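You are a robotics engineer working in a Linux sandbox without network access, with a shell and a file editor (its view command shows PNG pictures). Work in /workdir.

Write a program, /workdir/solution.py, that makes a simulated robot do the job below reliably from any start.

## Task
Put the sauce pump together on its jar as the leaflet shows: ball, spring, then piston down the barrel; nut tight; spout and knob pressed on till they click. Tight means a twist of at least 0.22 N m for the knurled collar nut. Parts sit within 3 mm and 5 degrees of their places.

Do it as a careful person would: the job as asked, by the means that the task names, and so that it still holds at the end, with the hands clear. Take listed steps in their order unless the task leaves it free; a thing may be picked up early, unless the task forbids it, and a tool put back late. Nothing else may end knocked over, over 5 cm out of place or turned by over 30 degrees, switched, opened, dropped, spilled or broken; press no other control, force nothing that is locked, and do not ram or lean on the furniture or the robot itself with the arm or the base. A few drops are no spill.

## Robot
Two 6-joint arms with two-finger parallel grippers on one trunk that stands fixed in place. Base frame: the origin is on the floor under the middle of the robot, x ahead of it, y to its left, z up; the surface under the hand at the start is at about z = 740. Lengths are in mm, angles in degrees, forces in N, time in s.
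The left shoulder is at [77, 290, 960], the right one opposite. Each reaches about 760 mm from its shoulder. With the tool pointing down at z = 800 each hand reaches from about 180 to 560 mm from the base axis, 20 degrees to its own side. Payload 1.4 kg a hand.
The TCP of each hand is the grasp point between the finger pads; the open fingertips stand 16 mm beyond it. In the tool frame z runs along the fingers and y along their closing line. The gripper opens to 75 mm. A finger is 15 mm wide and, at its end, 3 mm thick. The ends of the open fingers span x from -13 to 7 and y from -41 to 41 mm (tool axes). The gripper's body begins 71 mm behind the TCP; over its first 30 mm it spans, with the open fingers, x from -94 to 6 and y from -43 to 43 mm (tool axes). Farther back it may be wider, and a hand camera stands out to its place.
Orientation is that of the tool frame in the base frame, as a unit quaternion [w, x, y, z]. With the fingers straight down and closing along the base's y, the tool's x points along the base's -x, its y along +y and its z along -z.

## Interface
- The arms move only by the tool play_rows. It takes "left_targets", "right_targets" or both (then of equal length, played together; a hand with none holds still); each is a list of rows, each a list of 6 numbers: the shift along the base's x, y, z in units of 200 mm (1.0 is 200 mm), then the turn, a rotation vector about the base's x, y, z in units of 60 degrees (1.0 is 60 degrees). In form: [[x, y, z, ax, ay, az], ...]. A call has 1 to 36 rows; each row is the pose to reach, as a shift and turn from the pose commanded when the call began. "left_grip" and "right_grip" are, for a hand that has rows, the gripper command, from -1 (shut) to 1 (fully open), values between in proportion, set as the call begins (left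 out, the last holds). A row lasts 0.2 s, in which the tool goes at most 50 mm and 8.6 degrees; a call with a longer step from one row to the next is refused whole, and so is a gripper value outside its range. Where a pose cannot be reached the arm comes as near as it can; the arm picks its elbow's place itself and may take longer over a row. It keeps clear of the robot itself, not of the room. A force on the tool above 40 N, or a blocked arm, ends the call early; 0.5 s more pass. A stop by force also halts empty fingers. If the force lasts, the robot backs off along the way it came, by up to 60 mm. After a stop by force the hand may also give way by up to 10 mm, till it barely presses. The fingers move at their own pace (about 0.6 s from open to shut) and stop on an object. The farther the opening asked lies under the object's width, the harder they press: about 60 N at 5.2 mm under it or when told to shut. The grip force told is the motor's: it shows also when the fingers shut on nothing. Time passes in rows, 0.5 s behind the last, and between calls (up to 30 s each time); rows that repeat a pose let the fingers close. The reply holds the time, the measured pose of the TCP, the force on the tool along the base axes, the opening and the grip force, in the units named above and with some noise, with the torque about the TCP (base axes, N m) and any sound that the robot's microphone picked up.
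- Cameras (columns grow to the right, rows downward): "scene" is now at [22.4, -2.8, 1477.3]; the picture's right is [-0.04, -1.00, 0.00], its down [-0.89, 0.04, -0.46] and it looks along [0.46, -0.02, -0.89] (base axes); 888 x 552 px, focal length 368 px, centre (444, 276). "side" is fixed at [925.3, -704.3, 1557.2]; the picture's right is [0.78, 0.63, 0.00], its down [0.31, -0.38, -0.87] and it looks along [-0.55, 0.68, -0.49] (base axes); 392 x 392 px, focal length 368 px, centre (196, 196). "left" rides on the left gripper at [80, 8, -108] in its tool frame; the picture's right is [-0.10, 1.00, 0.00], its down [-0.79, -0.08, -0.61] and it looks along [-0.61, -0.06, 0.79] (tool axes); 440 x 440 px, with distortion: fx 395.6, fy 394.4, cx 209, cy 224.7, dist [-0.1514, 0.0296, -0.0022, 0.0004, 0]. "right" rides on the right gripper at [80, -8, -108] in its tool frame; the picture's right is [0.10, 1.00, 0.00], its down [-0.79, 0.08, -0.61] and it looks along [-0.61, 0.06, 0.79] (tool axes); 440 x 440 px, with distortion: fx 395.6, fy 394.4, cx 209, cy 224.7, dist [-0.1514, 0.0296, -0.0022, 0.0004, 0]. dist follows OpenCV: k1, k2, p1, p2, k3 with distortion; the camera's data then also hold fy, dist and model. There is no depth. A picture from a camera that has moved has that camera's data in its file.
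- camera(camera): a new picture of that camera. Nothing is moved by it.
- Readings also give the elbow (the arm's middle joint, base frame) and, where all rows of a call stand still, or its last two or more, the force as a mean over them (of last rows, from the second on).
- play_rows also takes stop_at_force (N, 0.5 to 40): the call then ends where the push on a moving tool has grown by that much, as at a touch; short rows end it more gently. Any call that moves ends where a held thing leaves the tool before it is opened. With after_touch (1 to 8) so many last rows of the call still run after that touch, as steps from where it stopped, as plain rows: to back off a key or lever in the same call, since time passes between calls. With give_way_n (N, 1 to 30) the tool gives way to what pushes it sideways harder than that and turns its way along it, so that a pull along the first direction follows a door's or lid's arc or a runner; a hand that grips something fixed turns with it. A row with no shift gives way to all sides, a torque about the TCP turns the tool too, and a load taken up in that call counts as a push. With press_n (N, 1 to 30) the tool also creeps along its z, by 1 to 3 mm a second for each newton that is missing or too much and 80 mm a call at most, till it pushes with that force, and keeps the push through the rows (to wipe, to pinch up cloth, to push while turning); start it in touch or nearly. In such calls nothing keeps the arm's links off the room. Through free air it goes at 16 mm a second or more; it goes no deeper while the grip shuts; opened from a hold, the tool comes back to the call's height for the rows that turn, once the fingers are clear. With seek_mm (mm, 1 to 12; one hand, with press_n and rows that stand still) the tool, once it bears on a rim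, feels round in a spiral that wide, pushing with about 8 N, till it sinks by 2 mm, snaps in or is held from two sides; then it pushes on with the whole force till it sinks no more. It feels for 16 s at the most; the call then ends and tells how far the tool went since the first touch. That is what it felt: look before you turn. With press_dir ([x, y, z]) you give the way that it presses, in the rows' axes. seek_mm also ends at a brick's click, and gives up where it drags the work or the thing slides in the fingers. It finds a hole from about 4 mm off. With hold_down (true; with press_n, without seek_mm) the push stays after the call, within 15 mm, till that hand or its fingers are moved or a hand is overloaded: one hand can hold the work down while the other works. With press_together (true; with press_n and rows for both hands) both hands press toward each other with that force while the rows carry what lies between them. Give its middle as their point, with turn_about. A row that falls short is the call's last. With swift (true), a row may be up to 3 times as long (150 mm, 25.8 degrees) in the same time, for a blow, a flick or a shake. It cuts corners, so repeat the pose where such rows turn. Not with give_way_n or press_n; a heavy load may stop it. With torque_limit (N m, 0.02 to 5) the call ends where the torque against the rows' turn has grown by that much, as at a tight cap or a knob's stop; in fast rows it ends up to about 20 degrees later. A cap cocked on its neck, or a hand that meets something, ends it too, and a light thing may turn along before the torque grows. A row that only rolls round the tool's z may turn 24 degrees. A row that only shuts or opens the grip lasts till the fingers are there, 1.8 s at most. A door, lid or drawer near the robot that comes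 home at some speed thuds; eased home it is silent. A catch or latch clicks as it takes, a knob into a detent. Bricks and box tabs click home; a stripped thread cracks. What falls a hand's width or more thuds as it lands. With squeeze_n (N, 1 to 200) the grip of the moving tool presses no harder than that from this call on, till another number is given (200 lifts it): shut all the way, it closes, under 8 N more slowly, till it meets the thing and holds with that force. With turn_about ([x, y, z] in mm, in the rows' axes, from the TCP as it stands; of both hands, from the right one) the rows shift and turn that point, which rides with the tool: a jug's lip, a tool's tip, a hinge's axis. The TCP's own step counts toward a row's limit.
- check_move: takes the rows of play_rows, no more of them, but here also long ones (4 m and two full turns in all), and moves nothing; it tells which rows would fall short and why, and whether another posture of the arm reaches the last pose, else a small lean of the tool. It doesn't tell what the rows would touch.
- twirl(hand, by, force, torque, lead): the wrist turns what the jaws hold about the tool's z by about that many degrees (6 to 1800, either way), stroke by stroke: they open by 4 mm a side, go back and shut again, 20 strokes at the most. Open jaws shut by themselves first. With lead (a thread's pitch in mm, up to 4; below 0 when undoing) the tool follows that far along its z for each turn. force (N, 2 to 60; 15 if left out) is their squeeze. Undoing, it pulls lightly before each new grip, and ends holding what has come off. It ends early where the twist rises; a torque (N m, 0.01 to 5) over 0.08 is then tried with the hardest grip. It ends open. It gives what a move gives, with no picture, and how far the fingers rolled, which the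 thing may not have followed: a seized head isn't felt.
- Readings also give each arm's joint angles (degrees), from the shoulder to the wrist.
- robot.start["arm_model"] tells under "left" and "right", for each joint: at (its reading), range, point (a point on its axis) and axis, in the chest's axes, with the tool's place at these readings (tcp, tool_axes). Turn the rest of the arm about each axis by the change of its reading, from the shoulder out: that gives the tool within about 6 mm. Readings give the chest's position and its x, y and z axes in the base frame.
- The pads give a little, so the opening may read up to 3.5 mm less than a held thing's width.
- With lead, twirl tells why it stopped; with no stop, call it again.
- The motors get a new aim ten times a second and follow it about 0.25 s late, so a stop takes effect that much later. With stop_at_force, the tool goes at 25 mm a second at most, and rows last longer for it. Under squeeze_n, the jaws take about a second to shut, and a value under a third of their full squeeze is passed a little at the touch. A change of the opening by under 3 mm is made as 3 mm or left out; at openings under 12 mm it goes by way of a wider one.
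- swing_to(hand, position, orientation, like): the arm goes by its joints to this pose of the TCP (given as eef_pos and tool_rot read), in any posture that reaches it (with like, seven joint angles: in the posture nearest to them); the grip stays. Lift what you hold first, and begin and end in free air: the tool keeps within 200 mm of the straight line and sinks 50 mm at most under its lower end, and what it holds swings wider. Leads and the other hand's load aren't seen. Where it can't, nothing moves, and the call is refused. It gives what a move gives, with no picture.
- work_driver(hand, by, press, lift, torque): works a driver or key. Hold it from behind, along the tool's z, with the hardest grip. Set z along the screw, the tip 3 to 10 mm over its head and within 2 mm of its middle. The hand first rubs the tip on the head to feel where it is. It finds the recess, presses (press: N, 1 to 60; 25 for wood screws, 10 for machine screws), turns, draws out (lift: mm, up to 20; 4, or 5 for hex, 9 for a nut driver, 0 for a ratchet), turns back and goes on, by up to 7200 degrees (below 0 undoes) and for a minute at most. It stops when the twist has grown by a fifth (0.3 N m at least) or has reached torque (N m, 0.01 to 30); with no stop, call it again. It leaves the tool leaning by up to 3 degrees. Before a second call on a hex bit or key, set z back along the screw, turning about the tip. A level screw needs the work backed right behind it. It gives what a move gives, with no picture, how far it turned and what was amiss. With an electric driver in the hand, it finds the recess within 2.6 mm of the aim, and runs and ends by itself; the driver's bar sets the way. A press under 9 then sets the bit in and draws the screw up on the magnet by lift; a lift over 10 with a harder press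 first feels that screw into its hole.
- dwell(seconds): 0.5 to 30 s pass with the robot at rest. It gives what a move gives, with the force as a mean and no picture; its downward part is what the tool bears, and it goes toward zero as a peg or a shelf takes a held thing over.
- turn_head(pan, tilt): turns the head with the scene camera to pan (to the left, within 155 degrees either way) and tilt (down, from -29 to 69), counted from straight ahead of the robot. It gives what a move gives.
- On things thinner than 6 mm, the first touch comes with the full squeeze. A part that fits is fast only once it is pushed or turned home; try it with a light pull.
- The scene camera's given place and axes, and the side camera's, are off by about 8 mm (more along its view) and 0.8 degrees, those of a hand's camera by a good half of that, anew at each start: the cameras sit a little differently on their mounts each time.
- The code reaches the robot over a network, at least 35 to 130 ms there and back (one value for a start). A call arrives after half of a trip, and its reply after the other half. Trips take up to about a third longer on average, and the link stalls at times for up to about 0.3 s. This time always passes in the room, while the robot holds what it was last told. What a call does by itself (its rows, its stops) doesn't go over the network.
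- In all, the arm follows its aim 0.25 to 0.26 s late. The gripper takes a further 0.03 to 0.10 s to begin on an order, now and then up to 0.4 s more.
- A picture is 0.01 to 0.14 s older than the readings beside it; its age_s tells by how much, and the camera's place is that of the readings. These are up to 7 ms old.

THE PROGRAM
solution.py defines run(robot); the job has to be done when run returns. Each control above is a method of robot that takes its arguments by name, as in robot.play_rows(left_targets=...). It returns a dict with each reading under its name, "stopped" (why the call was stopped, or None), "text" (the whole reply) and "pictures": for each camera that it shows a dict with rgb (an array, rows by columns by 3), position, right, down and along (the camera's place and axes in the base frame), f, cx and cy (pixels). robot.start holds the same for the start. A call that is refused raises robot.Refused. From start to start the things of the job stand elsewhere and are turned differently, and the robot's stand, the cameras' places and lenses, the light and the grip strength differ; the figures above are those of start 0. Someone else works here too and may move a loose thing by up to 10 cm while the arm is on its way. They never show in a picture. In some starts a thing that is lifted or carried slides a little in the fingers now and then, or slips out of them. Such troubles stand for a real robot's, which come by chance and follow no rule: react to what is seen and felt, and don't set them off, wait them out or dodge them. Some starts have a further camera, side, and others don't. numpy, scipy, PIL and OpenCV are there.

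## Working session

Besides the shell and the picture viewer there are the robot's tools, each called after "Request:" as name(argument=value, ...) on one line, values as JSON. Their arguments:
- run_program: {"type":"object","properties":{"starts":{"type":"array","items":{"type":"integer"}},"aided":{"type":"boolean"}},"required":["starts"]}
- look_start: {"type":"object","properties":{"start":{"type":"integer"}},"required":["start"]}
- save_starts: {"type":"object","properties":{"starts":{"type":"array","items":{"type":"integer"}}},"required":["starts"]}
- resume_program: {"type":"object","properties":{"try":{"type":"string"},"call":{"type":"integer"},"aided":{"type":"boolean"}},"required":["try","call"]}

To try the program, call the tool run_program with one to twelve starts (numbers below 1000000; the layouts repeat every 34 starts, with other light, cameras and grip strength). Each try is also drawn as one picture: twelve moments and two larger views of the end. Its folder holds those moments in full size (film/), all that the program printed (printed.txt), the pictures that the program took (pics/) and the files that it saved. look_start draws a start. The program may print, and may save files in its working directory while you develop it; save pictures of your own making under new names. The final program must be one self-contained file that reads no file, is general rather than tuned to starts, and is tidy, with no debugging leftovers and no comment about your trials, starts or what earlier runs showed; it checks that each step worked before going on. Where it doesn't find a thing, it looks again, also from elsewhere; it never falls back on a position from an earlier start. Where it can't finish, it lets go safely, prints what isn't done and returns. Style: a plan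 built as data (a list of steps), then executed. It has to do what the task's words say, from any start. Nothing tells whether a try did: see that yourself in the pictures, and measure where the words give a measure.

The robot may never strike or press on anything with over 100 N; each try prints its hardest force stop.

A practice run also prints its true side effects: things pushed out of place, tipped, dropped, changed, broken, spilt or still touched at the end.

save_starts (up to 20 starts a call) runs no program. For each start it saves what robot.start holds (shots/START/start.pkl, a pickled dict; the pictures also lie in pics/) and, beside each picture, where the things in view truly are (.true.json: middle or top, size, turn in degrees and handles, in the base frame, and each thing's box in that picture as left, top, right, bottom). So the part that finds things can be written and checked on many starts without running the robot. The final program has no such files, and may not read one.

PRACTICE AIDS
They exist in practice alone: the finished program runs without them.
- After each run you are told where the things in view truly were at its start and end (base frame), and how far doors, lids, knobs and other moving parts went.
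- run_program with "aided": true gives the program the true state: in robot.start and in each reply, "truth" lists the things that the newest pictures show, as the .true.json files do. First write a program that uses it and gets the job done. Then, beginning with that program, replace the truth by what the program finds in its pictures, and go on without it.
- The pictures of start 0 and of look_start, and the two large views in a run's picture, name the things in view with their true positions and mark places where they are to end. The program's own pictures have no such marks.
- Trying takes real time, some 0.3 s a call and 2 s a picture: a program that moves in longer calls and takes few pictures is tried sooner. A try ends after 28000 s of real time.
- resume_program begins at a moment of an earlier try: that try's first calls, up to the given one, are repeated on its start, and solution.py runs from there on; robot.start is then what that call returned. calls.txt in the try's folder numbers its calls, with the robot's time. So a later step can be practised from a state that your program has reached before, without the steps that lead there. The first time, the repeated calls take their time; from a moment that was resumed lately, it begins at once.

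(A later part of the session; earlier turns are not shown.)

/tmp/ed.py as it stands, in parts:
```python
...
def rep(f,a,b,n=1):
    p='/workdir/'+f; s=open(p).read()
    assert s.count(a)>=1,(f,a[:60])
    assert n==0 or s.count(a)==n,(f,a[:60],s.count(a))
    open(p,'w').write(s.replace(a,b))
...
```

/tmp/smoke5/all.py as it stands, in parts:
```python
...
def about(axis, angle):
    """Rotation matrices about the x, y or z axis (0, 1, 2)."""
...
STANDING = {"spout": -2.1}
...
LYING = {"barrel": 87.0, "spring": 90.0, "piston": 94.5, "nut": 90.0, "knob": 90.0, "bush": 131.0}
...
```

View /workdir/v/a.png

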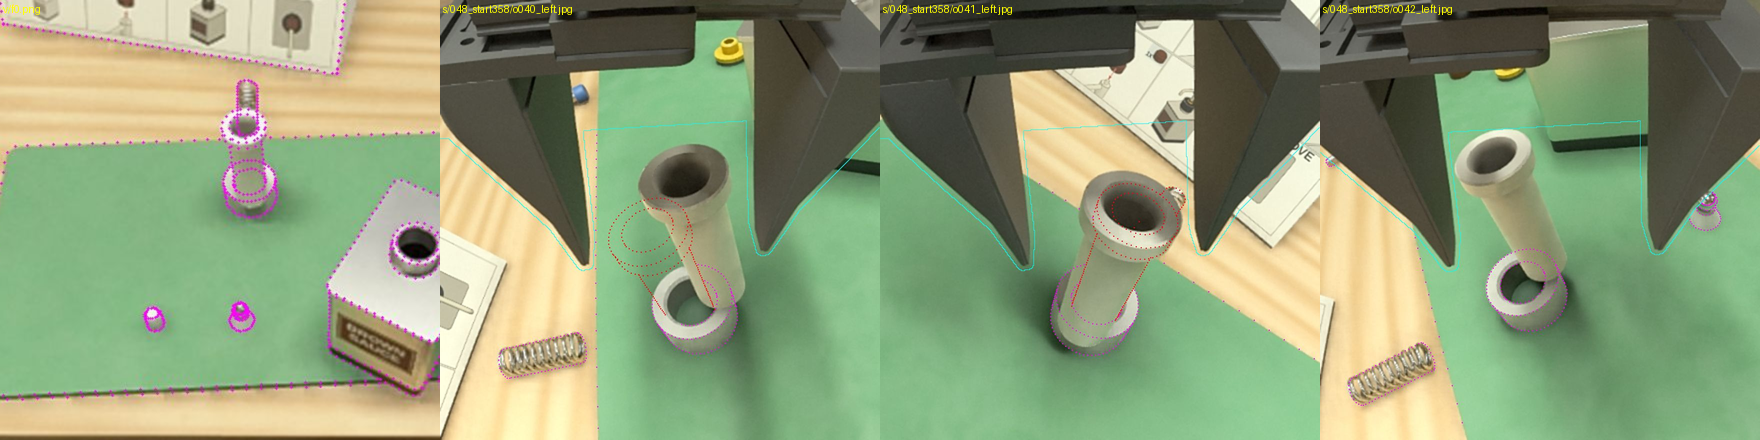

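View /workdir/v/f1.png

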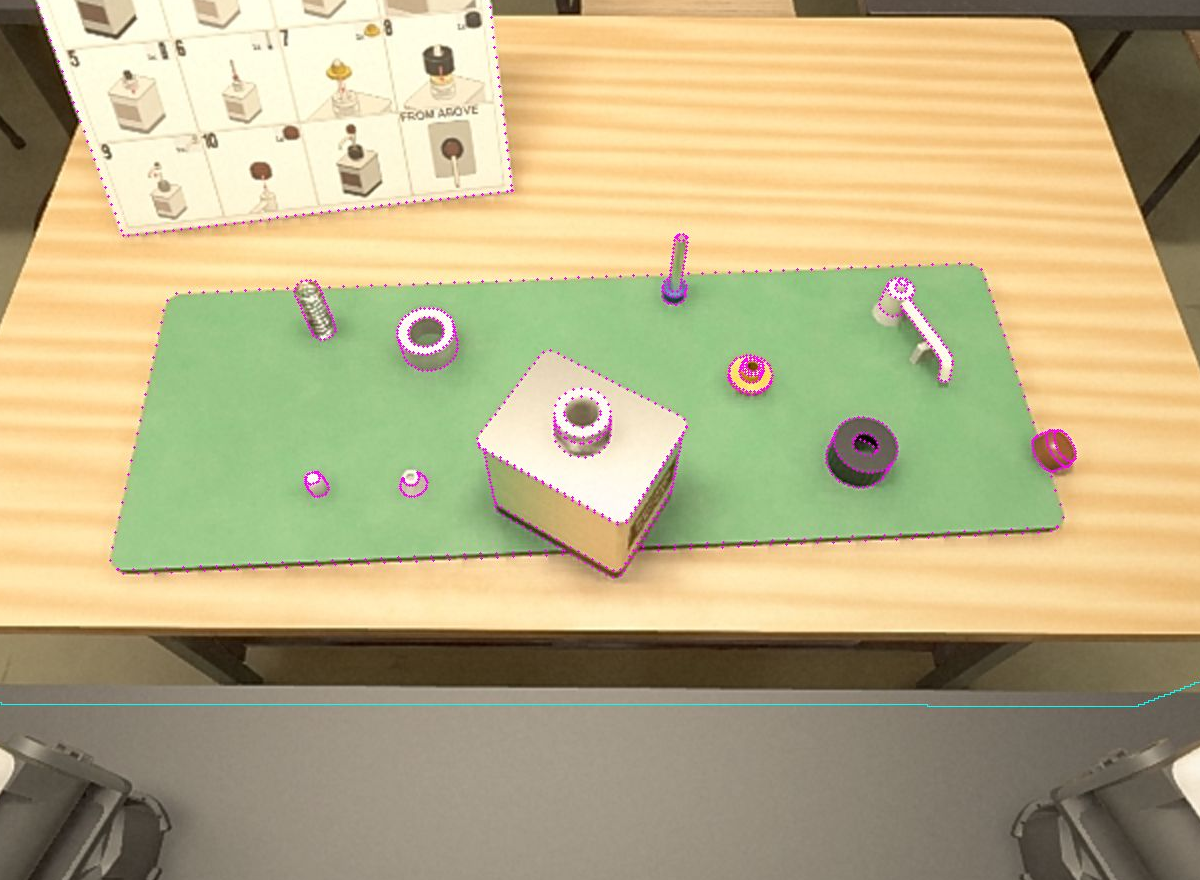

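```bash
cd /workdir && ls v | tail -30 && wc -l src/*.py && grep -n "STANDING" src/*.py && grep -n "perches" src/*.py
```

```text
fallen2.txt
fallen3.txt
final_run041.py
fit_ball.png
fit_barrel.png
fit_bush.png
fit_jar.png
fit_knob.png
fit_lid.png
fit_nut.png
fit_peg.png
fit_piston.png
fit_ring.png
fit_spout.png
fit_spring.png
fit_stand.png
fit_tee.png
m.png
m1.png
m2.png
plan2.txt
planall_after.txt
planall_before.txt
sc0.png
sc1.png
sc2.png
src_036
src_run041
w1.txt
w2.txt
   214 src/a_math.py
   207 src/b_shapes.py
    64 src/c_parts.py
   130 src/c_robot.py
   360 src/d_vision.py
   178 src/e_belief.py
   153 src/f_rig.py
   166 src/g_space.py
   174 src/h_eyes.py
   265 src/h_find.py
   264 src/h_scout.py
   429 src/i_grasp.py
   420 src/j_hands.py
   187 src/k_job.py
  3211 total
src/c_parts.py:57:STANDING = {"spout": -2.1}
src/h_scout.py:69:            if doubtful and tilt_of(T) < 4 and name not in STANDING:
src/i_grasp.py:305:                R = about(2, yaw) @ about(1, STANDING.get(name, 0.0))
src/h_find.py:13:    perches: tuple = ()  # the things on top of which it may have come to lie
src/h_find.py:19:    "lid": Looks("white", (0, 0, 12), 90, 0.4, (), (20, 42), perches=("jar", "ring")),
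src/h_find.py:20:    "nut": Looks("black", (0, 0, 20), 45, 0.4, (18,), (90, 180), perches=("lid",)),
src/h_find.py:21:    "bush": Looks("yellow", (0, 0, 12), 32, 0.4, (32,), (LYING["bush"], 180), perches=("lid",)),
src/h_find.py:22:    "knob": Looks("brown", (0, 0, 13), 28, 0.3, (27,), (90, 180), perches=("lid",)),
src/h_find.py:23:    "piston": Looks("blue", (0, 0, 8), 18, 0.2, (LYING["piston"],), (50, 72), perches=("lid",)),
src/h_find.py:26:    "spring": Looks("wire", (0, 0, 32), 24, 0.6, (LYING["spring"],), perches=("lid",)),
src/h_find.py:27:    "ball": Looks("mirror", (0, 0, 7.5), 13, least_worth=0.68, perches=("lid",)),
src/h_find.py:95:    def perches(self, name):
src/h_find.py:96:        return [perch for perch in LOOKS[name].perches
src/h_find.py:101:        for perch in self.perches(name):
src/h_find.py:130:        for perch in (None, *self.perches(name)):
```

```bash
cd /workdir && cat src/h_find.py
```

```text
# ---------------------------------------------------------------- searching

@dataclass(frozen=True)
class Looks:
    """What tells a thing in a picture: a colour, where on it that is, and how it may have tipped."""
    colour: str
    mark: tuple
    size: float
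    least_colour: float = 0.4
    tilts: tuple = ()
    rare_tilts: tuple = ()
    least_worth: float = 0.5
    perches: tuple = ()  # the things on top of which it may have come to lie


LOOKS = {
    "leaflet": Looks("white", (73, 0, 132), 240),
    "jar": Looks("black", (0, 0, 115), 100, 0.3),
    "lid": Looks("white", (0, 0, 12), 90, 0.4, (), (20, 42), perches=("jar", "ring")),
    "nut": Looks("black", (0, 0, 20), 45, 0.4, (18,), (90, 180), perches=("lid",)),
    "bush": Looks("yellow", (0, 0, 12), 32, 0.4, (32,), (LYING["bush"], 180), perches=("lid",)),
    "knob": Looks("brown", (0, 0, 13), 28, 0.3, (27,), (90, 180), perches=("lid",)),
    "piston": Looks("blue", (0, 0, 8), 18, 0.2, (LYING["piston"],), (50, 72), perches=("lid",)),
    "barrel": Looks("white", (0, 0, 95), 40, 0.2, (LYING["barrel"],), (60, 180)),
    "spout": Looks("white", (0, 0, 17), 22, 0.4, (), (90,)),
    "spring": Looks("wire", (0, 0, 32), 24, 0.6, (LYING["spring"],), perches=("lid",)),
    "ball": Looks("mirror", (0, 0, 7.5), 13, least_worth=0.68, perches=("lid",)),
}
SQUAT = ("lid", "nut", "bush", "knob")  # these can stay leaning on the board's edge
TOPS = {"lid": (67, 52, 12), "jar": (65, 50, 120), "ring": (32, 32, 28)}  # half length, half width, height


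def attitudes(name, tilts):
    """Orientations to try for a thing at these tilts."""
    turns = SHAPES[name].turns
    for tilt in tilts:
        period = 360 / turns if turns else 0 if tilt % 180 == 0 else 180 if name == "spring" else 360
        yaws = np.arange(0, period, 12 if SHAPES[name].size > 30 else 24) if period else [0.0]
        edges = np.arange(0, 360, 45 if name == "lid" else 180) if turns and tilt else [0]
        for yaw, edge in itertools.product(yaws, edges):
            yield about(2, yaw + edge) @ about(0, float(tilt)) @ about(2, -float(edge))


class Finder:
    """Finds things that are not where they were believed to be, or not yet known."""

    def __init__(self, eyes):
        self.eyes, self.belief, self.space = eyes, eyes.belief, eyes.space

    def on_level(self, picture, uv, z):
        """Where the rays through pixels meet a level plane."""
        camera = self.belief.where(picture.camera)
        rays = picture.ray(np.asarray(uv, float)) @ camera[:3, :3].T
        return camera[:3, 3] + rays * ((z - camera[2, 3]) / np.minimum(rays[..., 2:], -0.05))

    def off_board(self, points):
        """How far points lie outside the board's outline; below 0 inside."""
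        p = np.abs(carry(inverse(self.belief.where("board")), points)[..., :2])
        solid = SHAPES["board"].solids[0]
        return norm(np.maximum(p - solid.core, 0)) + np.minimum((p - solid.core).max(-1), 0) - solid.corners[1, 0]

    def find_board(self, picture):
        green = cv2.morphologyEx(np.uint8(picture.colours["green"] > 0.5), cv2.MORPH_OPEN, disk(3))
        _, labels, stats, _ = cv2.connectedComponentsWithStats(cv2.dilate(green, disk(15)))
        if len(stats) < 2:
            return False
        v, u = np.nonzero(green * (labels == 1 + stats[1:, cv2.CC_STAT_AREA].argmax()))
        points = self.on_level(picture, np.c_[u, v], BOARD_Z)[:, :2].astype(np.float32)
        centre, sides, angle = cv2.minAreaRect(points)
        yaw = angle + 90 * (sides[0] > sides[1])
        best = (0, None)
        for turn in (0, 180):
            self.belief.put("board", pose(about(2, yaw + turn), [*centre, BOARD_Z]), spread_of(15, 0.1, 0.02, 2))
            for name, X in FIXTURES.items():
                self.belief.put(name, X, spread_of(0.2, 0.1, 0.05, 0.2), "board")
            whiteness = sum(View(picture, SHAPES[name], self.belief.relative(name, picture.camera)[0])
                            .scores(list(itertools.product(range(-6, 7, 2), repeat=2)))[1].max()
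                            for name in ("ring", "peg", "tee"))
            best = max(best, (whiteness, self.belief.value["board"]), key=lambda option: option[0])
        self.belief.value["board"] = best[1]
        if self.eyes.sees(self.eyes.track(picture, ["board", "ring", "tee", "peg"]), "board"):
            return True
        for name in ("board", *FIXTURES):
            self.belief.forget(name)
        return False

    def top_of(self, perch):
        return place_of(self.belief.where(perch), TOPS[perch][2] * UP)[2]

    def over(self, perch, points):
        """Which points lie over a thing's top."""
        beyond = np.abs(carry(inverse(self.belief.where(perch)), points)[..., :2]) - TOPS[perch][:2]
        return norm(np.maximum(beyond + 14, 0)) < 12.5

    def perches(self, name):
        return [perch for perch in LOOKS[name].perches
                if perch in self.eyes.sure and tilt_of(self.belief.where(perch)) < 4]

    def floor_under(self, name, point):
        """The height of what a thing rests on at this point."""
        for perch in self.perches(name):
            if point[2] > self.top_of(perch) - 12 and self.over(perch, point[None]).all():
                return self.top_of(perch)
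        return BOARD_Z if self.off_board(point[None])[0] < 0 else TABLE_Z

    def doubtful(self, name, T):
        """Whether a thing at this pose may be leaning by more than one distant look tells."""
        if tilt_of(T) % 180 > 1 or T[2, 3] > BOARD_Z + 18:
            return name != "ball"
        return name in SQUAT and -7 < self.off_board(T[None, :3, 3])[0] < SHAPES[name].solids[0].reach + 5

    def freedom(self, name, T):
        """How far from a first guess the thing may be."""
        slack = 3 + SHAPES[name].size / 25
        if not self.doubtful(name, T):
            spread = spread_of(slack, 0.1, 0.05, 6)
        elif name in LYING and abs(tilt_of(T) - LYING[name]) < 12:
            spread = spread_of(slack, 2.5, 3.5, 10)
        else:
            spread = spread_of(slack, 6 if name == "lid" else 2.5, 10, 10)
        if not SHAPES[name].turns:
            keep = np.eye(6) - np.pad(0.95 * np.outer(T[:3, 2], T[:3, 2]), (3, 0))
            spread = keep @ spread @ keep.T
        lever = moved_to(place_of(T, SHAPES[name].middle), T[:3, 3])
        return lever @ spread @ lever.T

    def find(self, picture, name, near=None):
        """Searches a picture for a thing, if given near a (point, distance); tells whether it is there."""
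        looks, worth, T = LOOKS[name], 0.0, None
        for perch in (None, *self.perches(name)):
            search = Search(self, picture, name, perch, near)
            for tilts, handicap in (((0,), 0.0), (looks.tilts, 0.02), (looks.rare_tilts, 0.08)):
                handicap += 0.03 * bool(perch)
                if tilts and worth < 0.9 - 1.5 * handicap:
                    best = search.best_fit(tilts)
                    if best[0] - handicap > worth:
                        worth, T = best[0] - handicap, best[1]
        note("find", name, "%.2f" % worth, T is not None and (T[:3, 3], round(tilt_of(T))))
        if worth < looks.least_worth:
            return False
        self.belief.put(name, T, self.freedom(name, T) + spread_of(8, 0, 0, 0))
        self.eyes.track(picture, [name])
        return True


class Search:
    """One picture being searched for one thing: on the board and the table, or else on a perch."""

    def __init__(self, finder, picture, name, perch, near):
        self.finder, self.belief, self.picture = finder, finder.belief, picture
        self.name, self.shape, self.looks, self.perch = name, SHAPES[name], LOOKS[name], perch
        self.floors = [finder.top_of(perch)] if perch else [BOARD_Z, TABLE_Z]
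        self.into_camera = inverse(self.belief.where(picture.camera))
        self.free = self.unexplained()
        self.seeds = self.find_seeds(near)

    def outline(self, points):
        return cv2.convexHull(np.rint(self.picture.project(points)).astype(np.int32))

    def unexplained(self):
        """The pixels that no other known thing covers."""
        free = np.ones(self.picture.clear.shape, np.uint8)
        for other in set(self.finder.space.things()) - {self.name, "board"}:
            for rim in SHAPES[other].rims:
                rim = carry(self.belief.where(other), rim)
                points = carry(self.into_camera, rim)
                if points[:, 2].min() > 20 and (not self.perch or rim[:, 2].max() > self.floors[0] + 6):
                    hull = self.outline(points)
                    cv2.polylines(cv2.fillConvexPoly(free, hull, 0), [hull], True, 0, 3)
        return free

    def find_seeds(self, near):
        """Pixels at which the thing's colour gathers and nothing known explains it."""
        picture, looks, step = self.picture, self.looks, 2
        uv = np.stack(np.meshgrid(*[np.arange(0, n, step) for n in picture.size]), -1)
        ground = self.finder.on_level(picture, uv, self.floors[0] + looks.mark[2] / 2)
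        depths = carry(self.into_camera, ground)[..., 2]
        wanted = (self.finder.off_board(ground) < (480 if self.name == "leaflet" else 200)) & (ground[..., 0] > 130)
        wanted &= picture.clear[::step, ::step] > depths
        if self.perch:
            wanted &= self.finder.over(self.perch, ground)
        if near is not None:
            wanted &= norm(ground[..., :2] - near[0][:2]) < near[1]
        if not wanted.any():
            return []
        depth = np.percentile(depths[wanted], 30)
        own = picture.wire(depth)[0] if looks.colour == "wire" else picture.colours[looks.colour]
        width = looks.size * picture.focal[0] / depth / step
        strength = (own * self.free)[::step, ::step].astype(np.float32)
        peaks = cv2.GaussianBlur(strength, (0, 0), 0.35 * width) - 0.9 * cv2.GaussianBlur(strength, (0, 0), width)
        peaks *= wanted
        if not self.perch:
            peaks *= ramp(cv2.GaussianBlur(picture.ground[::step, ::step], (0, 0), width), 0.0, 0.5)
        found, least = [], max(0.015, 0.2 * peaks.max())
        while len(found) < 4 and peaks.max() > least:
            v, u = np.unravel_index(peaks.argmax(), peaks.shape)
            found.append(np.array([u, v]) * step)
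            cv2.circle(peaks, (int(u), int(v)), int(0.8 * width + 1), 0, -1)
        return found

    def resting(self, R, uv):
        """The pose in which the thing, so turned, rests with its mark at the pixel."""
        mark, low = R @ self.looks.mark, R @ self.shape.lowest(R)
        if self.perch and self.name == "lid":
            low = low / 3  # a lid that is askew on the jar hangs partly inside it
        for floor in self.floors:
            T = pose(R, self.finder.on_level(self.picture, uv, floor + mark[2] - low[2]) - mark)
            under = T[:3, 3] + (R @ self.shape.middle if tilt_of(T) % 180 < 1 else low)
            if self.finder.off_board(under[None])[0] < 0:
                break
        return T

    def candidates(self, tilts):
        """Poses (base frame) that explain the picture near the seeds, the likeliest first."""
        found = []
        for uv, R in itertools.product(self.seeds, attitudes(self.name, tilts)):
            view = View(self.picture, self.shape, self.into_camera @ self.resting(R, uv))
            if len(view.rows) < 10:
                continue
            reach = max(0.45 * self.looks.size, 0.3 * self.shape.size) * self.picture.focal[0] / view.depth
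            steps = np.unique(np.rint(np.linspace(-reach, reach, 17)))
            shifts = np.array(list(itertools.product(steps, steps)))
            edge, colour = view.scores(shifts)
            score = edge + 0.5 * colour
            found.append((score.max(), self.resting(R, uv + shifts[score.argmax()])))
        return [T for _, T in sorted(found, key=lambda item: -item[0])]

    def stands_out(self, T):
        """What share of the unexplained pixels round the thing's outline show bare board or table."""
        if self.perch or self.name == "leaflet":
            return 1.0
        inside = np.zeros(self.free.shape, np.uint8)
        for rim in self.shape.rims:
            cv2.fillConvexPoly(inside, self.outline(carry(T, rim)), 1)
        around = cv2.dilate(inside, disk(11)) > cv2.dilate(inside, disk(5))
        around &= (self.free > 0) & (self.picture.clear > 9e3)
        return (self.picture.ground[around].sum() + 3) / (around.sum() + 5)

    def best_fit(self, tilts):
        """(worth, pose) of the best fit that begins at one of these tilts."""
        picture, name, shape, into_camera = self.picture, self.name, self.shape, self.into_camera
        best, others, axes = (0, None), self.finder.eyes.hiders(name, picture.camera), in_axes(into_camera[:3, :3])
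        for T in self.candidates(tilts)[:5]:
            H = self.belief.jacobian(picture.camera, T[:3, 3])
            spread = axes @ (self.finder.freedom(name, T) + H @ self.belief.P @ H.T) @ axes.T
            fit = fit_shape(picture, shape, into_camera @ T, spread + fit_noise(shape, into_camera @ T), others)
            if fit and fit.share > 0.3 and fit.colour > self.looks.least_colour:
                worth = (fit.matched + 0.25 * (fit.colour - 1) + 0.2 * min(fit.share - 0.7, 0)
                         + 0.6 * min(self.stands_out(fit.T) - 0.8, 0) - 0.002 * fit.surprise)
                T = self.settled(T, inverse(into_camera) @ fit.T)
                stays = self.perch != "lid" or self.finder.over("lid", carry(T, [shape.middle])).all()
                if stays and worth > best[0]:
                    best = worth, T
        return best

    def settled(self, guess, fitted):
        """The fitted pose, moved along the line of sight until it rests; the lid's size tells its distance."""
        R = fitted[:3, :3]
        if not self.finder.doubtful(self.name, guess):
            R = turn_onto(R[:, 2], guess[:3, 2]) @ R
        elif self.name == "lid" and self.perch:
            return fitted
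        return self.resting(R, self.picture.project(place_of(self.into_camera @ fitted, self.looks.mark)))
```

```bash
cd /workdir && cat src/c_parts.py && cat src/h_scout.py && cat dev/refind.py
```

```text
# ---------------------------------------------------------------- the things

SHAPES = {
    "board": Shape(cylinder("green", 15, -10, 0, core=(135, 405), crease=(0, 1)), turns=1),
    "ring": Shape(Solid("white", [(17, 0, -1), (27, 0, 0), (27, 28), (18.5, 28, 0), (17, 26)])),
    "peg": Shape(Solid("white", [(0, 0), (8, 0, 0), (7.8, 18, 0), (6, 22), (0, 22)])),
    "tee": Shape(Solid("white", [(0, 0), (12, 0, 0), (7, 12.7, 0.3), (7, 18.5, -1), (0, 14.5)])),
    "stand": Shape(
        Solid("steel", [(0, 0), (16, 0, 0), (13, 10, -1), (5, 10, -1), (5, 22, -1), (0, 22)]),
        cylinder("steel", 1, 0, 25.5, at=pose(p=[60, 0, 0]), core=(3, 11), crease=(0, 1)), turns=1),
    "leaflet": Shape(
        cylinder("white", 1, -2, 0, core=(150, 209), crease=(0, 1),
                 at=pose(about(1, -61.0), [73, 0, 132])), turns=1),
    "jar": Shape(
        Solid("steel", [(0, 16), (8, 16, -1), (8, 120), (4.2, 120, -1), (4.2, 16.5, -1), (0, 16.5)],
              core=(57, 42)),
        Solid("black", [(0, 16.5), (5.8, 16.5, -1), (5.8, 120, -1), (5.7, 120), (5.7, 18, -1), (0, 18)],
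              core=(55.4, 40.4)),
        cylinder("black", 8, 0, 16, core=(56.8, 41.8)), turns=2),
    "lid": Shape(
        cylinder("steel", 8.5, 8, 12, core=(58.4, 43.4), crease=(0, 1)),
        Solid("steel", [(0.1, 0, -1), (5, 0, -1), (5, 8, -1), (0.1, 8, -1)], core=(55, 40)),
        Solid("steel", [(17, 12, -1), (22, 12, 0.3), (21, 32), (17.3, 32)]), turns=2),
    "barrel": Shape(
        Solid("white", [(4, 0, -1), (13, 0, 0), (16, 5, 0), (16, 100, 0), (21, 100, 0.5),
                        (21, 109.4, 0.7), (13.6, 110, 0.7), (13, 8, -1), (4, 4, -1)])),
    "ball": Shape(MirrorBall(7.5)),
    "spring": Shape(cylinder("wire", 11.5, 0.5, 63.7, crease=(0, 0))),
    "piston": Shape(
        Solid("blue", [(0, 0), (10.7, 0, 0), (11.8, 1.5, 0), (11.8, 14), (0, 14)]),
        Solid("steel", [(0, 14), (6, 14, 0.5), (6, 84, 0), (4.5, 87, 0.5), (0, 87)])),
    "bush": Shape(
        Solid("yellow", [(6.3, 0), (12.3, 0, 0), (12.3, 6.5, 0), (20.4, 6.5, 0.3), (20.5, 11.2),
                         (10.4, 11.3, 0.5), (10.5, 22.8, 0.3), (9, 24.3, 0.3), (6.3, 24.3)])),
    "nut": Shape(
        Solid("black", [(23, 0), (27.7, 0, 0), (27.9, 31), (11.1, 31), (11.1, 27, -1), (23, 27, -1)])),
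    "spout": Shape(
        Solid("white", [(6, 0, -1), (12.85, 0, 0.3), (12.85, 26.3), (5.2, 27.3, 0.5), (4.15, 35.9, 0.7), (0, 35.9),
                        (0, 14), (6, 14, -1)]),
        *tube("white", 5.1, [(11, 0, 19), (77.3, 0, 18.8), (83.9, 0, 16.8), (87.9, 0, 10.5), (91.9, 0, -2.55)]),
        turns=1),
    "knob": Shape(
        Solid("brown", [(5, 0), (17.7, 0, 0), (17.9, 14.2, 0.3), (15, 19.6, 0.5), (0, 19.6), (0, 10),
                        (5, 10, -1)])),
}

# What is fixed on the board, in the board's frame.
FIXTURES = {
    "ring": pose(p=[70, 150, 0]),
    "peg": pose(p=[-80, 245, 0]),
    "tee": pose(p=[-80, 160, 0]),
    "stand": pose(about(2, -160.0), [90, -310, 0]),
}
# Parts that are kept on a fixture, and their pose on it.
KEPT = {"ball": ("tee", pose(p=[0, 0, 14.5])), "spout": ("stand", pose(p=[0, 0, 12.6]))}
# Off its stand, the spout rests on its nozzle and so is tilted.
STANDING = {"spout": -2.1}
# The tilt at which round parts lie on their side.
LYING = {"barrel": 87.0, "spring": 90.0, "piston": 94.5, "nut": 90.0, "knob": 90.0, "bush": 131.0}
# The height and radius of the two rims on which they then rest.
LYING_ON = {"barrel": [(5, 16), (100, 21)], "spring": [(2, 11.5), (62, 11.5)], "piston": [(14, 11.8), (84, 6)],
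            "nut": [(0, 27.7), (31, 27.9)], "knob": [(0, 17.7), (14, 17.9)]}


# ---------------------------------------------------------------- making sure

PARTS = ("lid", "nut", "bush", "knob", "piston", "barrel", "spout", "spring", "ball")
HEAD_POSES = [(0, 62), (18, 54), (-18, 54), (0, 44)]
OVER_ALL = 885.0  # a tool at this height passes over any part that stands on the board
CONVINCING = {"spring": 0.62}
LABEL = np.array(list(itertools.product([65], np.linspace(-32, 32, 12), np.linspace(48, 86, 8))))


class Scout:
    """Finds each thing and makes sure of it by a close look from another side."""

    def __init__(self, eyes):
        self.eyes, self.finder = eyes, Finder(eyes)
        self.belief, self.space = eyes.belief, eyes.space
        self.found_from = {}  # for things not yet made sure of: the camera and its place
        self.label = 0.0      # evidence that the label is on the jar's +x side
        self.bare_tee = False  # known by touch only: to a camera the bare tee looks much like the ball

    def middle(self, name):
        return place_of(self.belief.where(name), SHAPES[name].middle)

    def find(self, picture, name, near=None):
        found = self.finder.find(picture, name, near)
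        if found:
            self.eyes.sure.discard(name)
            self.found_from[name] = picture.camera, self.belief.where(picture.camera)[:3, 3]
        return found

    def expect_kept(self, name):
        """Takes a part to be on its fixture until a close look tells."""
        self.belief.put(name, KEPT[name][1], spread_of(0.3, 0.3, 1, 2), KEPT[name][0])
        self.found_from[name] = "scene", self.belief.where("scene")[:3, 3]

    def overview(self):
        """The fits in a picture of the head camera, with the arms out of its view."""
        for hand in BASES:
            self.space.park(hand)
        return self.eyes.look("scene")

    def look_at(self, point, near, far, radius, hands=None, **wishes):
        """A hand camera's picture of a point, or None if no hand gets to see it."""
        floor = 0.0 if self.eyes.sure.issuperset(PARTS) else OVER_ALL
        for hand in hands or sorted(BASES, key=lambda hand: norm(BASES[hand] - point)):
            if self.space.load(hand):
                continue
            self.space.park(OTHER[hand])
            goals = self.eyes.viewpoints(hand, point, near, far, radius, floor=floor, **wishes)
            if self.space.travel_to_any(hand, goals):
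                self.eyes.look(hand)
                for name in list(self.found_from):
                    self.check(self.eyes.picture, name)
                return self.eyes.picture
        return None

    def check(self, picture, name):
        """Makes sure of a thing if this picture bears out the one it was found in."""
        camera, place = self.found_from[name]
        T, middle, eye = self.belief.where(name), self.middle(name), self.belief.where(picture.camera)[:3, 3]
        doubtful = self.belief.holder[name] is None and self.finder.doubtful(name, T)
        if (doubtful and camera == "scene") or angle_between(eye - middle, place - middle) < 22:
            return
        if norm(eye - middle) > 420 or self.eyes.in_sight(picture, name) < 0.55:
            return
        if self.eyes.sees(self.eyes.track(picture, [name], CONVINCING.get(name, 0.7)), name):
            del self.found_from[name]
            self.eyes.sure.add(name)
            T = self.belief.where(name)
            if doubtful and tilt_of(T) < 4 and name not in STANDING:
                floors = BOARD_Z, TABLE_Z, self.finder.floor_under(name, T[:3, 3])
                floor = min(floors, key=lambda z: abs(z - T[2, 3]))
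                residual = [floor - T[2, 3], *rotvec(turn_onto(T[:3, 2], UP))[:2]]
                if abs(residual[0]) < (3.5 if name == "lid" and floor > BOARD_Z else 10):
                    self.belief.insist(self.belief.jacobian(name, T[:3, 3])[2:5], residual, [0.6, 1.0, 1.0])
            self.lay_flat(name)
            note("sure", name, self.middle(name), tilt_of(self.belief.where(name)))

    def lay_flat(self, name):
        """Takes in that both ends of a lying part rest on what is under them, if they nearly do."""
        lying = abs(tilt_of(self.belief.where(name)) - 90) < 20
        for z, radius in LYING_ON.get(name, ()) if lying else ():
            T = self.belief.where(name)
            point = place_of(T, z * UP - radius * unit(T[2, :3] * [1, 1, 0]))
            gap = point[2] - self.finder.floor_under(name, point)
            if -8 < gap < 4.5:
                self.belief.insist(self.belief.jacobian(name, point)[2:3], np.array([-gap]), [0.5])

    def confirm(self, name):
        """Looks at a thing from close by until two views agree; forgets it if they do not."""
        misses = 0
        for _ in range(5):
            if name in self.eyes.sure or misses == 2:
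                break
            point = self.middle(name)
            picture = self.look_at(point, 240, 380, SHAPES[name].radius, pitch=45 + 15 * misses,
                                   apart=point - self.found_from[name][1], whole=name)
            if picture is None:
                break
            if name not in self.eyes.sure and not self.find(picture, name, (point, 100)):
                self.found_from[name] = self.found_from[name][0], self.belief.where(picture.camera)[:3, 3]
                misses += 1
        if name not in self.eyes.sure:
            self.lose(name)
        return name in self.eyes.sure

    def lose(self, name):
        self.eyes.sure.discard(name)
        self.found_from.pop(name, None)
        self.belief.forget(name)

    def search_pictures(self, last):
        """The overview, then close pictures: first of the last known place and of what is hidden."""
        self.overview()
        yield self.eyes.picture
        for hand in BASES:
            if not self.space.load(hand) and self.eyes.rig.gap(hand) < OPEN - 4:
                self.eyes.rig.set_gap(hand, OPEN, 200)  # open fingers hide the least
        grid = itertools.product((-175, 0, 175), np.linspace(-450, 450, 7), [10])
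        spots = carry(self.belief.where("board"), list(grid))
        eye = self.belief.where("scene")[:3, 3]
        jar = self.middle("jar")
        behind_jar = eye + (jar + 45 * UP - eye) * (BOARD_Z - eye[2]) / (jar[2] + 45 - eye[2])
        spots = sorted(spots, key=lambda spot: spot[0] if last is None else norm(spot - last))
        first = [] if last is None else [np.r_[last[:2], BOARD_Z + 15]]
        for spot in first + [behind_jar + 25 * UP, jar + 60 * UP] + spots:
            picture = self.look_at(spot, 300, 440, 40, pitch=60, apart=spot - eye)
            if picture is not None:
                yield picture

    def search(self, name, last=None):
        """Looks for a thing anew, all over the table if need be; tells whether it was found."""
        if last is None and name in self.belief.value:
            last = self.middle(name)
        self.lose(name)
        if name in KEPT and not (name == "ball" and self.bare_tee):
            self.expect_kept(name)
            if self.confirm(name):
                return True
        return any(self.find(picture, name) and self.confirm(name) for picture in self.search_pictures(last))

    def locate(self, name, last=None):
        if not self.search(name, last):
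            self.bare_tee &= name != "ball"
            raise Failed(f"the {name} was not found")

    def find_over(self, name, T, holder, top):
        """Looks for a part at the pose T, or caught up to so high over it; tells whether it is there."""
        def agreement(height):
            self.belief.place(name, shifted(T, height * UP), spread_of(1.5, 2.5, 3, 5), holder, holder)
            return self.eyes.agreement(picture, name)

        for pitch in (25, 45):
            self.lose(name)
            picture = self.look_at(place_of(T, SHAPES[name].middle + top / 2 * UP), 220, 360, 60, pitch=pitch)
            if picture is not None and agreement(max(np.arange(0, top, 6.0), key=agreement)) > 0.72:
                self.eyes.track(picture, [name])
                self.eyes.sure.add(name)
                return True
        return False

    def recheck(self, name, hand):
        """Makes sure of a thing that a hand has just put down."""
        self.eyes.sure.discard(name)
        T = self.belief.where(name)
        self.belief.loosen(name, self.finder.freedom(name, T))
        self.found_from[name] = hand, self.middle(name) + 300 * UP
        if not self.confirm(name):
            self.locate(name, T[:3, 3])

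    def follow_jar(self):
        """Finds the jar again, with what is on it, after it has been moved."""
        for spread in (spread_of(8, 0, 0, 4), spread_of(40, 0, 0, 10), spread_of(20, 0, 0, 40)):
            self.belief.loosen("jar", spread)
            self.eyes.sure.discard("jar")
            self.overview()
            if self.eyes.sees(self.eyes.track(self.eyes.picture, ["jar"], 0.72), "jar"):
                self.eyes.sure.add("jar")
                return
        raise Failed("the jar was not found")

    def review(self, names):
        """Finds again the jar, and those of these loose parts that are no longer in their places."""
        def missing(fits):
            gone = [name for name, fit in fits.items() if fit.share > 0.5 and fit.matched < 0.45]
            return [name for name in ("jar", *names)
                    if name not in self.eyes.sure or (name in gone and name != "ball")]

        for name in missing(self.eyes.look("scene")) and missing(self.overview()):
            if name == "jar":
                self.follow_jar()
            else:
                self.locate(name)

    def read_label(self, picture):
        T = self.belief.relative("jar", picture.camera)[0]
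        dark = np.maximum(picture.colours["black"], picture.colours["brown"])
        for side in (1, -1):
            points = carry(T, LABEL * [side, 1, 1])
            facing = side * T[:3, 0] @ unit(-points.mean(0))
            uv = picture.project(points)
            seen = picture.shows(uv, points[:, 2])
            for other, X in self.eyes.hiders("jar", picture.camera):
                seen &= ~other.hides(carry(inverse(X), points), inverse(X)[:3, 3], 2)
            if facing > 0.18 and seen.mean() > 0.4:
                u, v = np.rint(uv[seen]).astype(int).T
                self.label += side * facing * seen.mean() * (dark[v, u].mean() - picture.ground[v, u].mean())

    def find_label(self):
        """Turns the estimate of the jar so that its x axis points through the label."""
        for side, hand in itertools.product((1, -1), BASES):
            if abs(self.label) < 0.25:
                jar = self.belief.where("jar")
                point = place_of(jar, LABEL.mean(0) * [side, 1, 1])
                picture = self.look_at(point, 240, 400, 30, [hand], pitch=35, apart=jar[:3, 1])
                if picture is not None:
                    self.read_label(picture)
        note("label", self.label)
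        if abs(self.label) < 0.1:
            raise Failed("the jar's label was not seen")
        if self.label < 0:
            self.belief.value["jar"] = self.belief.value["jar"] @ pose(about(2, 180.0))
            self.label = -self.label

    def find_workplace(self):
        """The overview in which the board, the leaflet and the jar have been found."""
        for hand in BASES:
            self.space.park(hand)
        for pan, tilt in HEAD_POSES:
            self.eyes.turn_head(pan, tilt)
            self.eyes.look("scene")
            picture = self.eyes.picture
            if "board" not in self.eyes.sure and self.finder.find_board(picture):
                self.eyes.sure.update(("board", *FIXTURES))
            for name in ("leaflet", "jar"):
                if "board" in self.eyes.sure and name not in self.eyes.sure and self.finder.find(picture, name):
                    self.eyes.sure.add(name)
            if self.eyes.sure.issuperset(("leaflet", "jar")):
                break
        if "jar" not in self.eyes.sure:
            raise Failed("the jar on its board was not found")
        return picture

    def survey(self):
        """Finds everything; the first close looks also tell how the arms are bent."""
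        picture = self.find_workplace()
        self.read_label(picture)
        for name in sorted(PARTS, key=lambda name: name not in KEPT):
            if name in KEPT:
                self.expect_kept(name)
            else:
                self.find(picture, name)
        for hand, landmark in (("left", "ring"), ("right", "stand")):
            for name, pitch in (("jar", 40), (landmark, 60)):
                picture = self.look_at(self.middle(name), 260, 400, SHAPES[name].radius, [hand], pitch=pitch)
                if picture is not None:
                    self.read_label(picture)
        self.find_label()
        for name in sorted(self.found_from, key=lambda name: self.middle(name)[1]):
            self.confirm(name)
        for name in PARTS:
            if name not in self.eyes.sure:
                self.locate(name)


# refind.py run name firstpic lastpic : run the finder on recorded pictures
exec(open('/workdir/dev/lib.py').read()); exec(open('/workdir/dev/recs.py').read())
def note(*a): pass
d='/workdir/runs/'+sys.argv[1]; name=sys.argv[2]; R=records(d); F=raw_pics(d)
for r,f in zip(R,F):
    if not int(sys.argv[3])<=r['n']<=int(sys.argv[4]): continue
    e,pic=eyes_of(r,f); b=e.belief
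    if name in b.value:
        if b.holder[name] in BASES: continue
        b.forget(name)
    e.sure.discard(name); e.track(pic,[n for n in TRACKED if n in e.sure])
    out=[]
    def note(*a): out.append(a)
    t=time.time(); ok=Finder(e).find(pic,name)
    print(r['n'],r['camera'],out[-1][2],ok and (place_of(b.where(name),SHAPES[name].middle).round(),round(tilt_of(b.where(name)))),'%.1fs'%(time.time()-t),flush=True)
```

```bash
cd /workdir && cat src/k_job.py && cat dev/plan.py && cat dev/ed.py
```

```text
# ---------------------------------------------------------------- the job

ATTEMPTS = 10
MISHAPS = (Failed, ValueError, LookupError)  # the latter two when a picture leaves nothing to work with


@dataclass(frozen=True)
class Step:
    text: str
    action: object
    part: str = None
    seat: Seat = None


class Job(Hands):
    """The actions that the plan's steps name. Each may be called again after it has failed."""

    def __init__(self, robot):
        super().__init__(robot)
        self.pressing = None
        self.let_fall = set()  # parts that have left the fingers over the barrel
        self.cornered = set()  # parts for which there was once no grasp

    def find_parts(self, step):
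        if "jar" in self.eyes.sure and abs(self.scout.label) > 0.1:
            self.scout.review(PARTS)
        else:
            self.scout.survey()

    def plan_move(self, name, seat):
        """A part that no grasp suits is looked at again and, if that does not help, slid into the open."""
        try:
            return self.planner.next_move(name, seat)
        except Failed:
            self.eyes.sure.discard(name)
            if name in self.cornered:
                self.slide_out(name)
            self.cornered.add(name)
            raise

    def fetch(self, name, seat):
        """Gets a part into a hand that can put it into its seat, setting it down between if need be."""
        if self.held and self.misfits >= 2 and name != "ball":  # it may be held the wrong way round
            self.put_down_anywhere()
            self.scout.locate(name)
        for _ in range(5):
            stop = seat
            self.scout.review([part for part in PARTS if part not in self.fitted and not self.held])
            if self.held is None:
                grasp, stop = self.plan_move(name, seat)
                note("==", name, grasp.hand, grasp.cost, "lean", angle_between(grasp.T[:3, 2], -UP), "w", grasp.hold.width, "to", stop.holder)
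                X = self.in_seat(name, seat)
                inside = norm(X[:2, 3]) < 20 and X[2, 3] > -10
                self.pick(name, grasp, max(APPROACH[-1], inside * (seat.mouth + 14 - X[2, 3])))
            stop = self.planner.next_stop(name, self.grasp, seat, stop)
            if stop is seat:
                for part in self.fitted:
                    self.belief.loosen(part, spread_of(0.25, 0.05, 0.3, 0.2))
                return Fitting(self, seat)
            self.put_aside(stop)
        raise Failed(f"the {name} cannot be taken in a way that suits its place")

    def put_aside(self, stop):
        fitting = Fitting(self, stop)
        fitting.set_down()
        fitting.release()
        self.scout.recheck(fitting.name, fitting.hand)

    def fell_into_place(self, name, seat):
        """Looks for a part that was lost over its seat; tells whether it has got there by itself."""
        if self.held or name in self.eyes.sure:
            return False
        X = self.in_seat(name, seat) if name in self.belief.value else None
        over_seat = X is not None and norm(X[:2, 3]) < 12
        if name in HIDDEN and (over_seat or name in self.let_fall):
            self.let_fall.add(name)
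            return not self.scout.search(name)
        if not over_seat:
            return False
        T = self.planner.seat_pose(seat) @ pose(about(2, heading(X[:3, 0])))
        return self.scout.find_over(name, T, seat.holder, seat.mouth + 10) and self.sits(name, seat)

    def put_in(self, step):
        if not self.fell_into_place(step.part, step.seat):
            fitting = self.fetch(step.part, step.seat)
            fitting.insert()
            fitting.release()
            if step.part in HIDDEN:
                fitting.verify_fall()
            else:
                fitting.verify()
        self.fitted[step.part] = step.seat

    def press_on(self, step):
        if step.part not in self.fitted:
            self.fell_into_place(step.part, step.seat)
            self.pressing = self.fetch(step.part, step.seat)
            self.pressing.insert(spare=4.5)
            if not self.pressing.press_till_click():
                raise Failed(f"the {step.part} did not click")
            self.fitted[step.part] = step.seat
            self.pressing.ease_off()
        if self.held:
            self.pressing.release()
        try:
            if step.seat.facing:
                self.pressing.straighten()
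            else:
                self.pressing.verify()
        except Failed as why:
            print(f"the {step.part} has clicked, though {why}")
            self.eyes.sure.add(step.part)

    def screw_tight(self, step):
        screwing = Screwing(self, step.part, step.seat)
        screwing.approach()
        for _ in range(int(1700 / screwing.span) + 2):
            if screwing.stroke() > TIGHT:
                break
        else:
            raise Failed(f"the {step.part} did not come tight")
        self.rig.rise(screwing.hand, 24)
        note("tight", screwing.height())
        if screwing.height() > 2.5:
            raise Failed(f"the {step.part} has jammed before its end")
        self.fitted[step.part] = step.seat

    def clear_hands(self, step):
        for hand in BASES:
            self.space.park(hand)

    def give_up(self):
        """Puts down what is held, if that can be done, and takes the hands away."""
        for action in (self.free_hands, self.put_down_anywhere, lambda: self.clear_hands(None)):
            try:
                action()
            except MISHAPS as why:
                print(f"while stopping: {why}")

    def put_down_anywhere(self):
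        if self.held:
            self.put_aside(self.planner.next_stop(self.held, self.grasp, None, None))


def seat(holder, z, mouth=0.0, **details):
    return Seat(holder, pose(p=z * UP), mouth, **details)


PLAN = [
    Step("find the parts", Job.find_parts),
    Step("lay the lid on the jar", Job.put_in, "lid", seat("jar", 112, 8, spins=(0, 180))),
    Step("hang the barrel in the lid", Job.put_in, "barrel", seat("lid", -68, 100)),
    Step("put the ball down the barrel", Job.put_in, "ball", seat("barrel", 3.5, 106.5, least_drop=104)),
    Step("put the spring down the barrel", Job.put_in, "spring", seat("barrel", 24, 86, least_drop=44)),
    Step("put the piston down the barrel", Job.put_in, "piston", seat("barrel", 88, 22)),
    Step("slide the bush down the rod", Job.put_in, "bush", seat("barrel", 103.8, 71, guide="piston")),
    Step("set the nut on the lid's neck", Job.put_in, "nut", seat("lid", 29.5, 77.5, guide="piston")),
    Step("screw the nut tight", Job.screw_tight, "nut", seat("lid", 20.5)),
    Step("press the spout on, over the label", Job.press_on, "spout",
         seat("piston", 72.8, 14.2, spins=(0,), facing="jar")),
    Step("press the knob on", Job.press_on, "knob", seat("spout", 27.9, 8)),
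    Step("take the hands away", Job.clear_hands),
]


def carry_out(job, step):
    """Tries a step until it works; tells whether it did."""
    for attempt in range(ATTEMPTS):
        try:
            if attempt:
                job.free_hands()
            step.action(job, step)
            return True
        except MISHAPS as why:
            note("TRACE", "" if isinstance(why, Failed) else traceback.format_exc()[-900:])
            print(f"{step.text}: {why}")
    return False


def run(robot):
    job = Job(robot)
    for number, step in enumerate(PLAN):
        if not carry_out(job, step):
            job.give_up()
            print("not done: " + "; ".join(left.text for left in PLAN[number:]))
            return
    print("The pump is together.")
# plan only the tipped parts of surveyed layouts: plan.py starts...
exec(open('/workdir/dev/lib.py').read())
import os
def note(*a): pass
class U(pickle.Unpickler):
    def find_class(s,m,n):
        try: return super().find_class(m,n)
        except Exception: return globals()[n]
def load(s,f=None):
    f=f or sorted(glob.glob(f'/workdir/runs/*_start{s}/cp01_*.pkl'))[-1]; S=U(open(f,'rb')).load()[2]
    job=Job(type('R',(),{'start':pickle.load(open(f'/workdir/shots/{s%34}/start.pkl','rb'))})); job.belief.__dict__.update(S['belief']); return job
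if __name__=='__main__':
  for s in map(int,sys.argv[1:]):
    job=load(s); b=job.belief
    for st in PLAN[1:]:
        n=st.part
        if not n or st.action is Job.screw_tight: continue
        if n in LYING and abs(tilt_of(b.where(n))-90)<20: job.scout.lay_flat(n)
        if tilt_of(b.where(n))>8:
            t=time.time(); out='S%d %s %s tilt %.0f dir %.0f:'%(s,n,job.scout.middle(n).round(),tilt_of(b.where(n)),heading(b.where(n)[:3,2]))
            for k in range(4):
                try: g,stop=job.planner.next_move(n,st.seat)
                except Failed as e: out+=' FAIL'; break
                tool=b.where(n)@g.T
                out+=' | %s %.1f lean %.0f s%.0f vert %.0f sw %.0f -> %s'%(g.hand[0],g.cost,angle_between(g.T[:3,2],-UP)*(1 if g.T[2,0]<=1e-6 else -1),(g.hold.low+g.hold.high)/2,angle_between(tool[:3,2],-UP),g.swing,stop.holder or ('lie%.0f'%heading(stop.T[:3,2]) if tilt_of(stop.T)>30 else 'stand')+str(stop.T[:2,3].round()))
                if stop.holder: break
                b.place(n,stop.T,np.eye(6))
            print(out,'%.0fs'%(time.time()-t),flush=True)
        b.place(n,job.planner.seat_pose(st.seat),np.eye(6),st.seat.holder,st.seat.holder)
import sys
def rep(f,a,b,n=1):
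    p='/workdir/'+f; s=open(p).read()
    assert s.count(a)>=1,(f,a[:60])
    assert n==0 or s.count(a)==n,(f,a[:60],s.count(a))
    open(p,'w').write(s.replace(a,b))
def between(f,a,b,new):
    p='/workdir/'+f; s=open(p).read(); i=s.index(a); j=s.index(b,i) if b else len(s)
    open(p,'w').write(s[:i]+new+s[j:])
```

```bash
cd /workdir && cp -r src v/src_048 && (python3 dev/refind.py 048_start371 spout 141 145; echo; python3 dev/refind.py 048_start358 barrel 39 42) 2>&1 | tail -12
cat > /tmp/e1.py <<'EOF'
exec(open('/workdir/dev/ed.py').read())
rep('src/h_find.py','''            yield about(2, yaw + edge) @ about(0, float(tilt)) @ about(2, -float(edge))''','''            yield about(2, yaw + edge) @ about(0, float(tilt)) @ about(2, -float(edge)) @ rest''')
rep('src/h_find.py','''        edges = np.arange(0, 360, 45 if name == "lid" else 180) if turns and tilt else [0]
''','''        edges = np.arange(0, 360, 45 if name == "lid" else 180) if turns and tilt else [0]
        rest = about(1, 0.0 if tilt else STANDING.get(name, 0.0))
''')
rep('src/h_find.py','''(LYING["barrel"],), (60, 180)),''','''(LYING["barrel"],), (60, 180), perches=("ring",)),''')
EOF
python3 /tmp/e1.py && ./build.sh dev/hooks.py && echo ---- && (python3 dev/refind.py 048_start371 spout 141 145; echo; python3 dev/refind.py 048_start358 barrel 39 42) 2>&1 | tail -12
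```

```text
141 scene 0.89 (array([ 437., -199.,  770.]), 0) 1.6s
142 right 0.76 (array([ 437., -200.,  770.]), 0) 9.6s
143 right 0.85 (array([ 436., -200.,  770.]), 0) 3.6s
144 right 0.74 (array([ 436., -199.,  770.]), 0) 9.8s
145 right 0.85 (array([ 436., -200.,  770.]), 0) 2.6s

39 scene 0.80 (array([558.,  73., 805.]), 0) 1.1s
40 left 0.54 (array([759.,  92., 766.]), 107) 5.4s
41 left 0.14 False 5.2s
42 left 0.32 False 4.3s
----
141 scene 0.89 (array([ 437., -199.,  771.]), 5) 1.7s
142 right 0.80 (array([ 437., -199.,  769.]), 2) 4.5s
143 right 0.86 (array([ 438., -200.,  768.]), 2) 4.8s
144 right 0.77 (array([ 439., -195.,  764.]), 5) 10.7s
145 right 0.86 (array([ 438., -200.,  768.]), 2) 4.9s

39 scene 0.80 (array([558.,  73., 805.]), 0) 2.8s
40 left 0.54 (array([759.,  92., 766.]), 107) 19.6s
41 left 0.75 (array([533.,  70., 833.]), 0) 10.7s
42 left 0.68 (array([533.,  70., 833.]), 0) 14.1s
```

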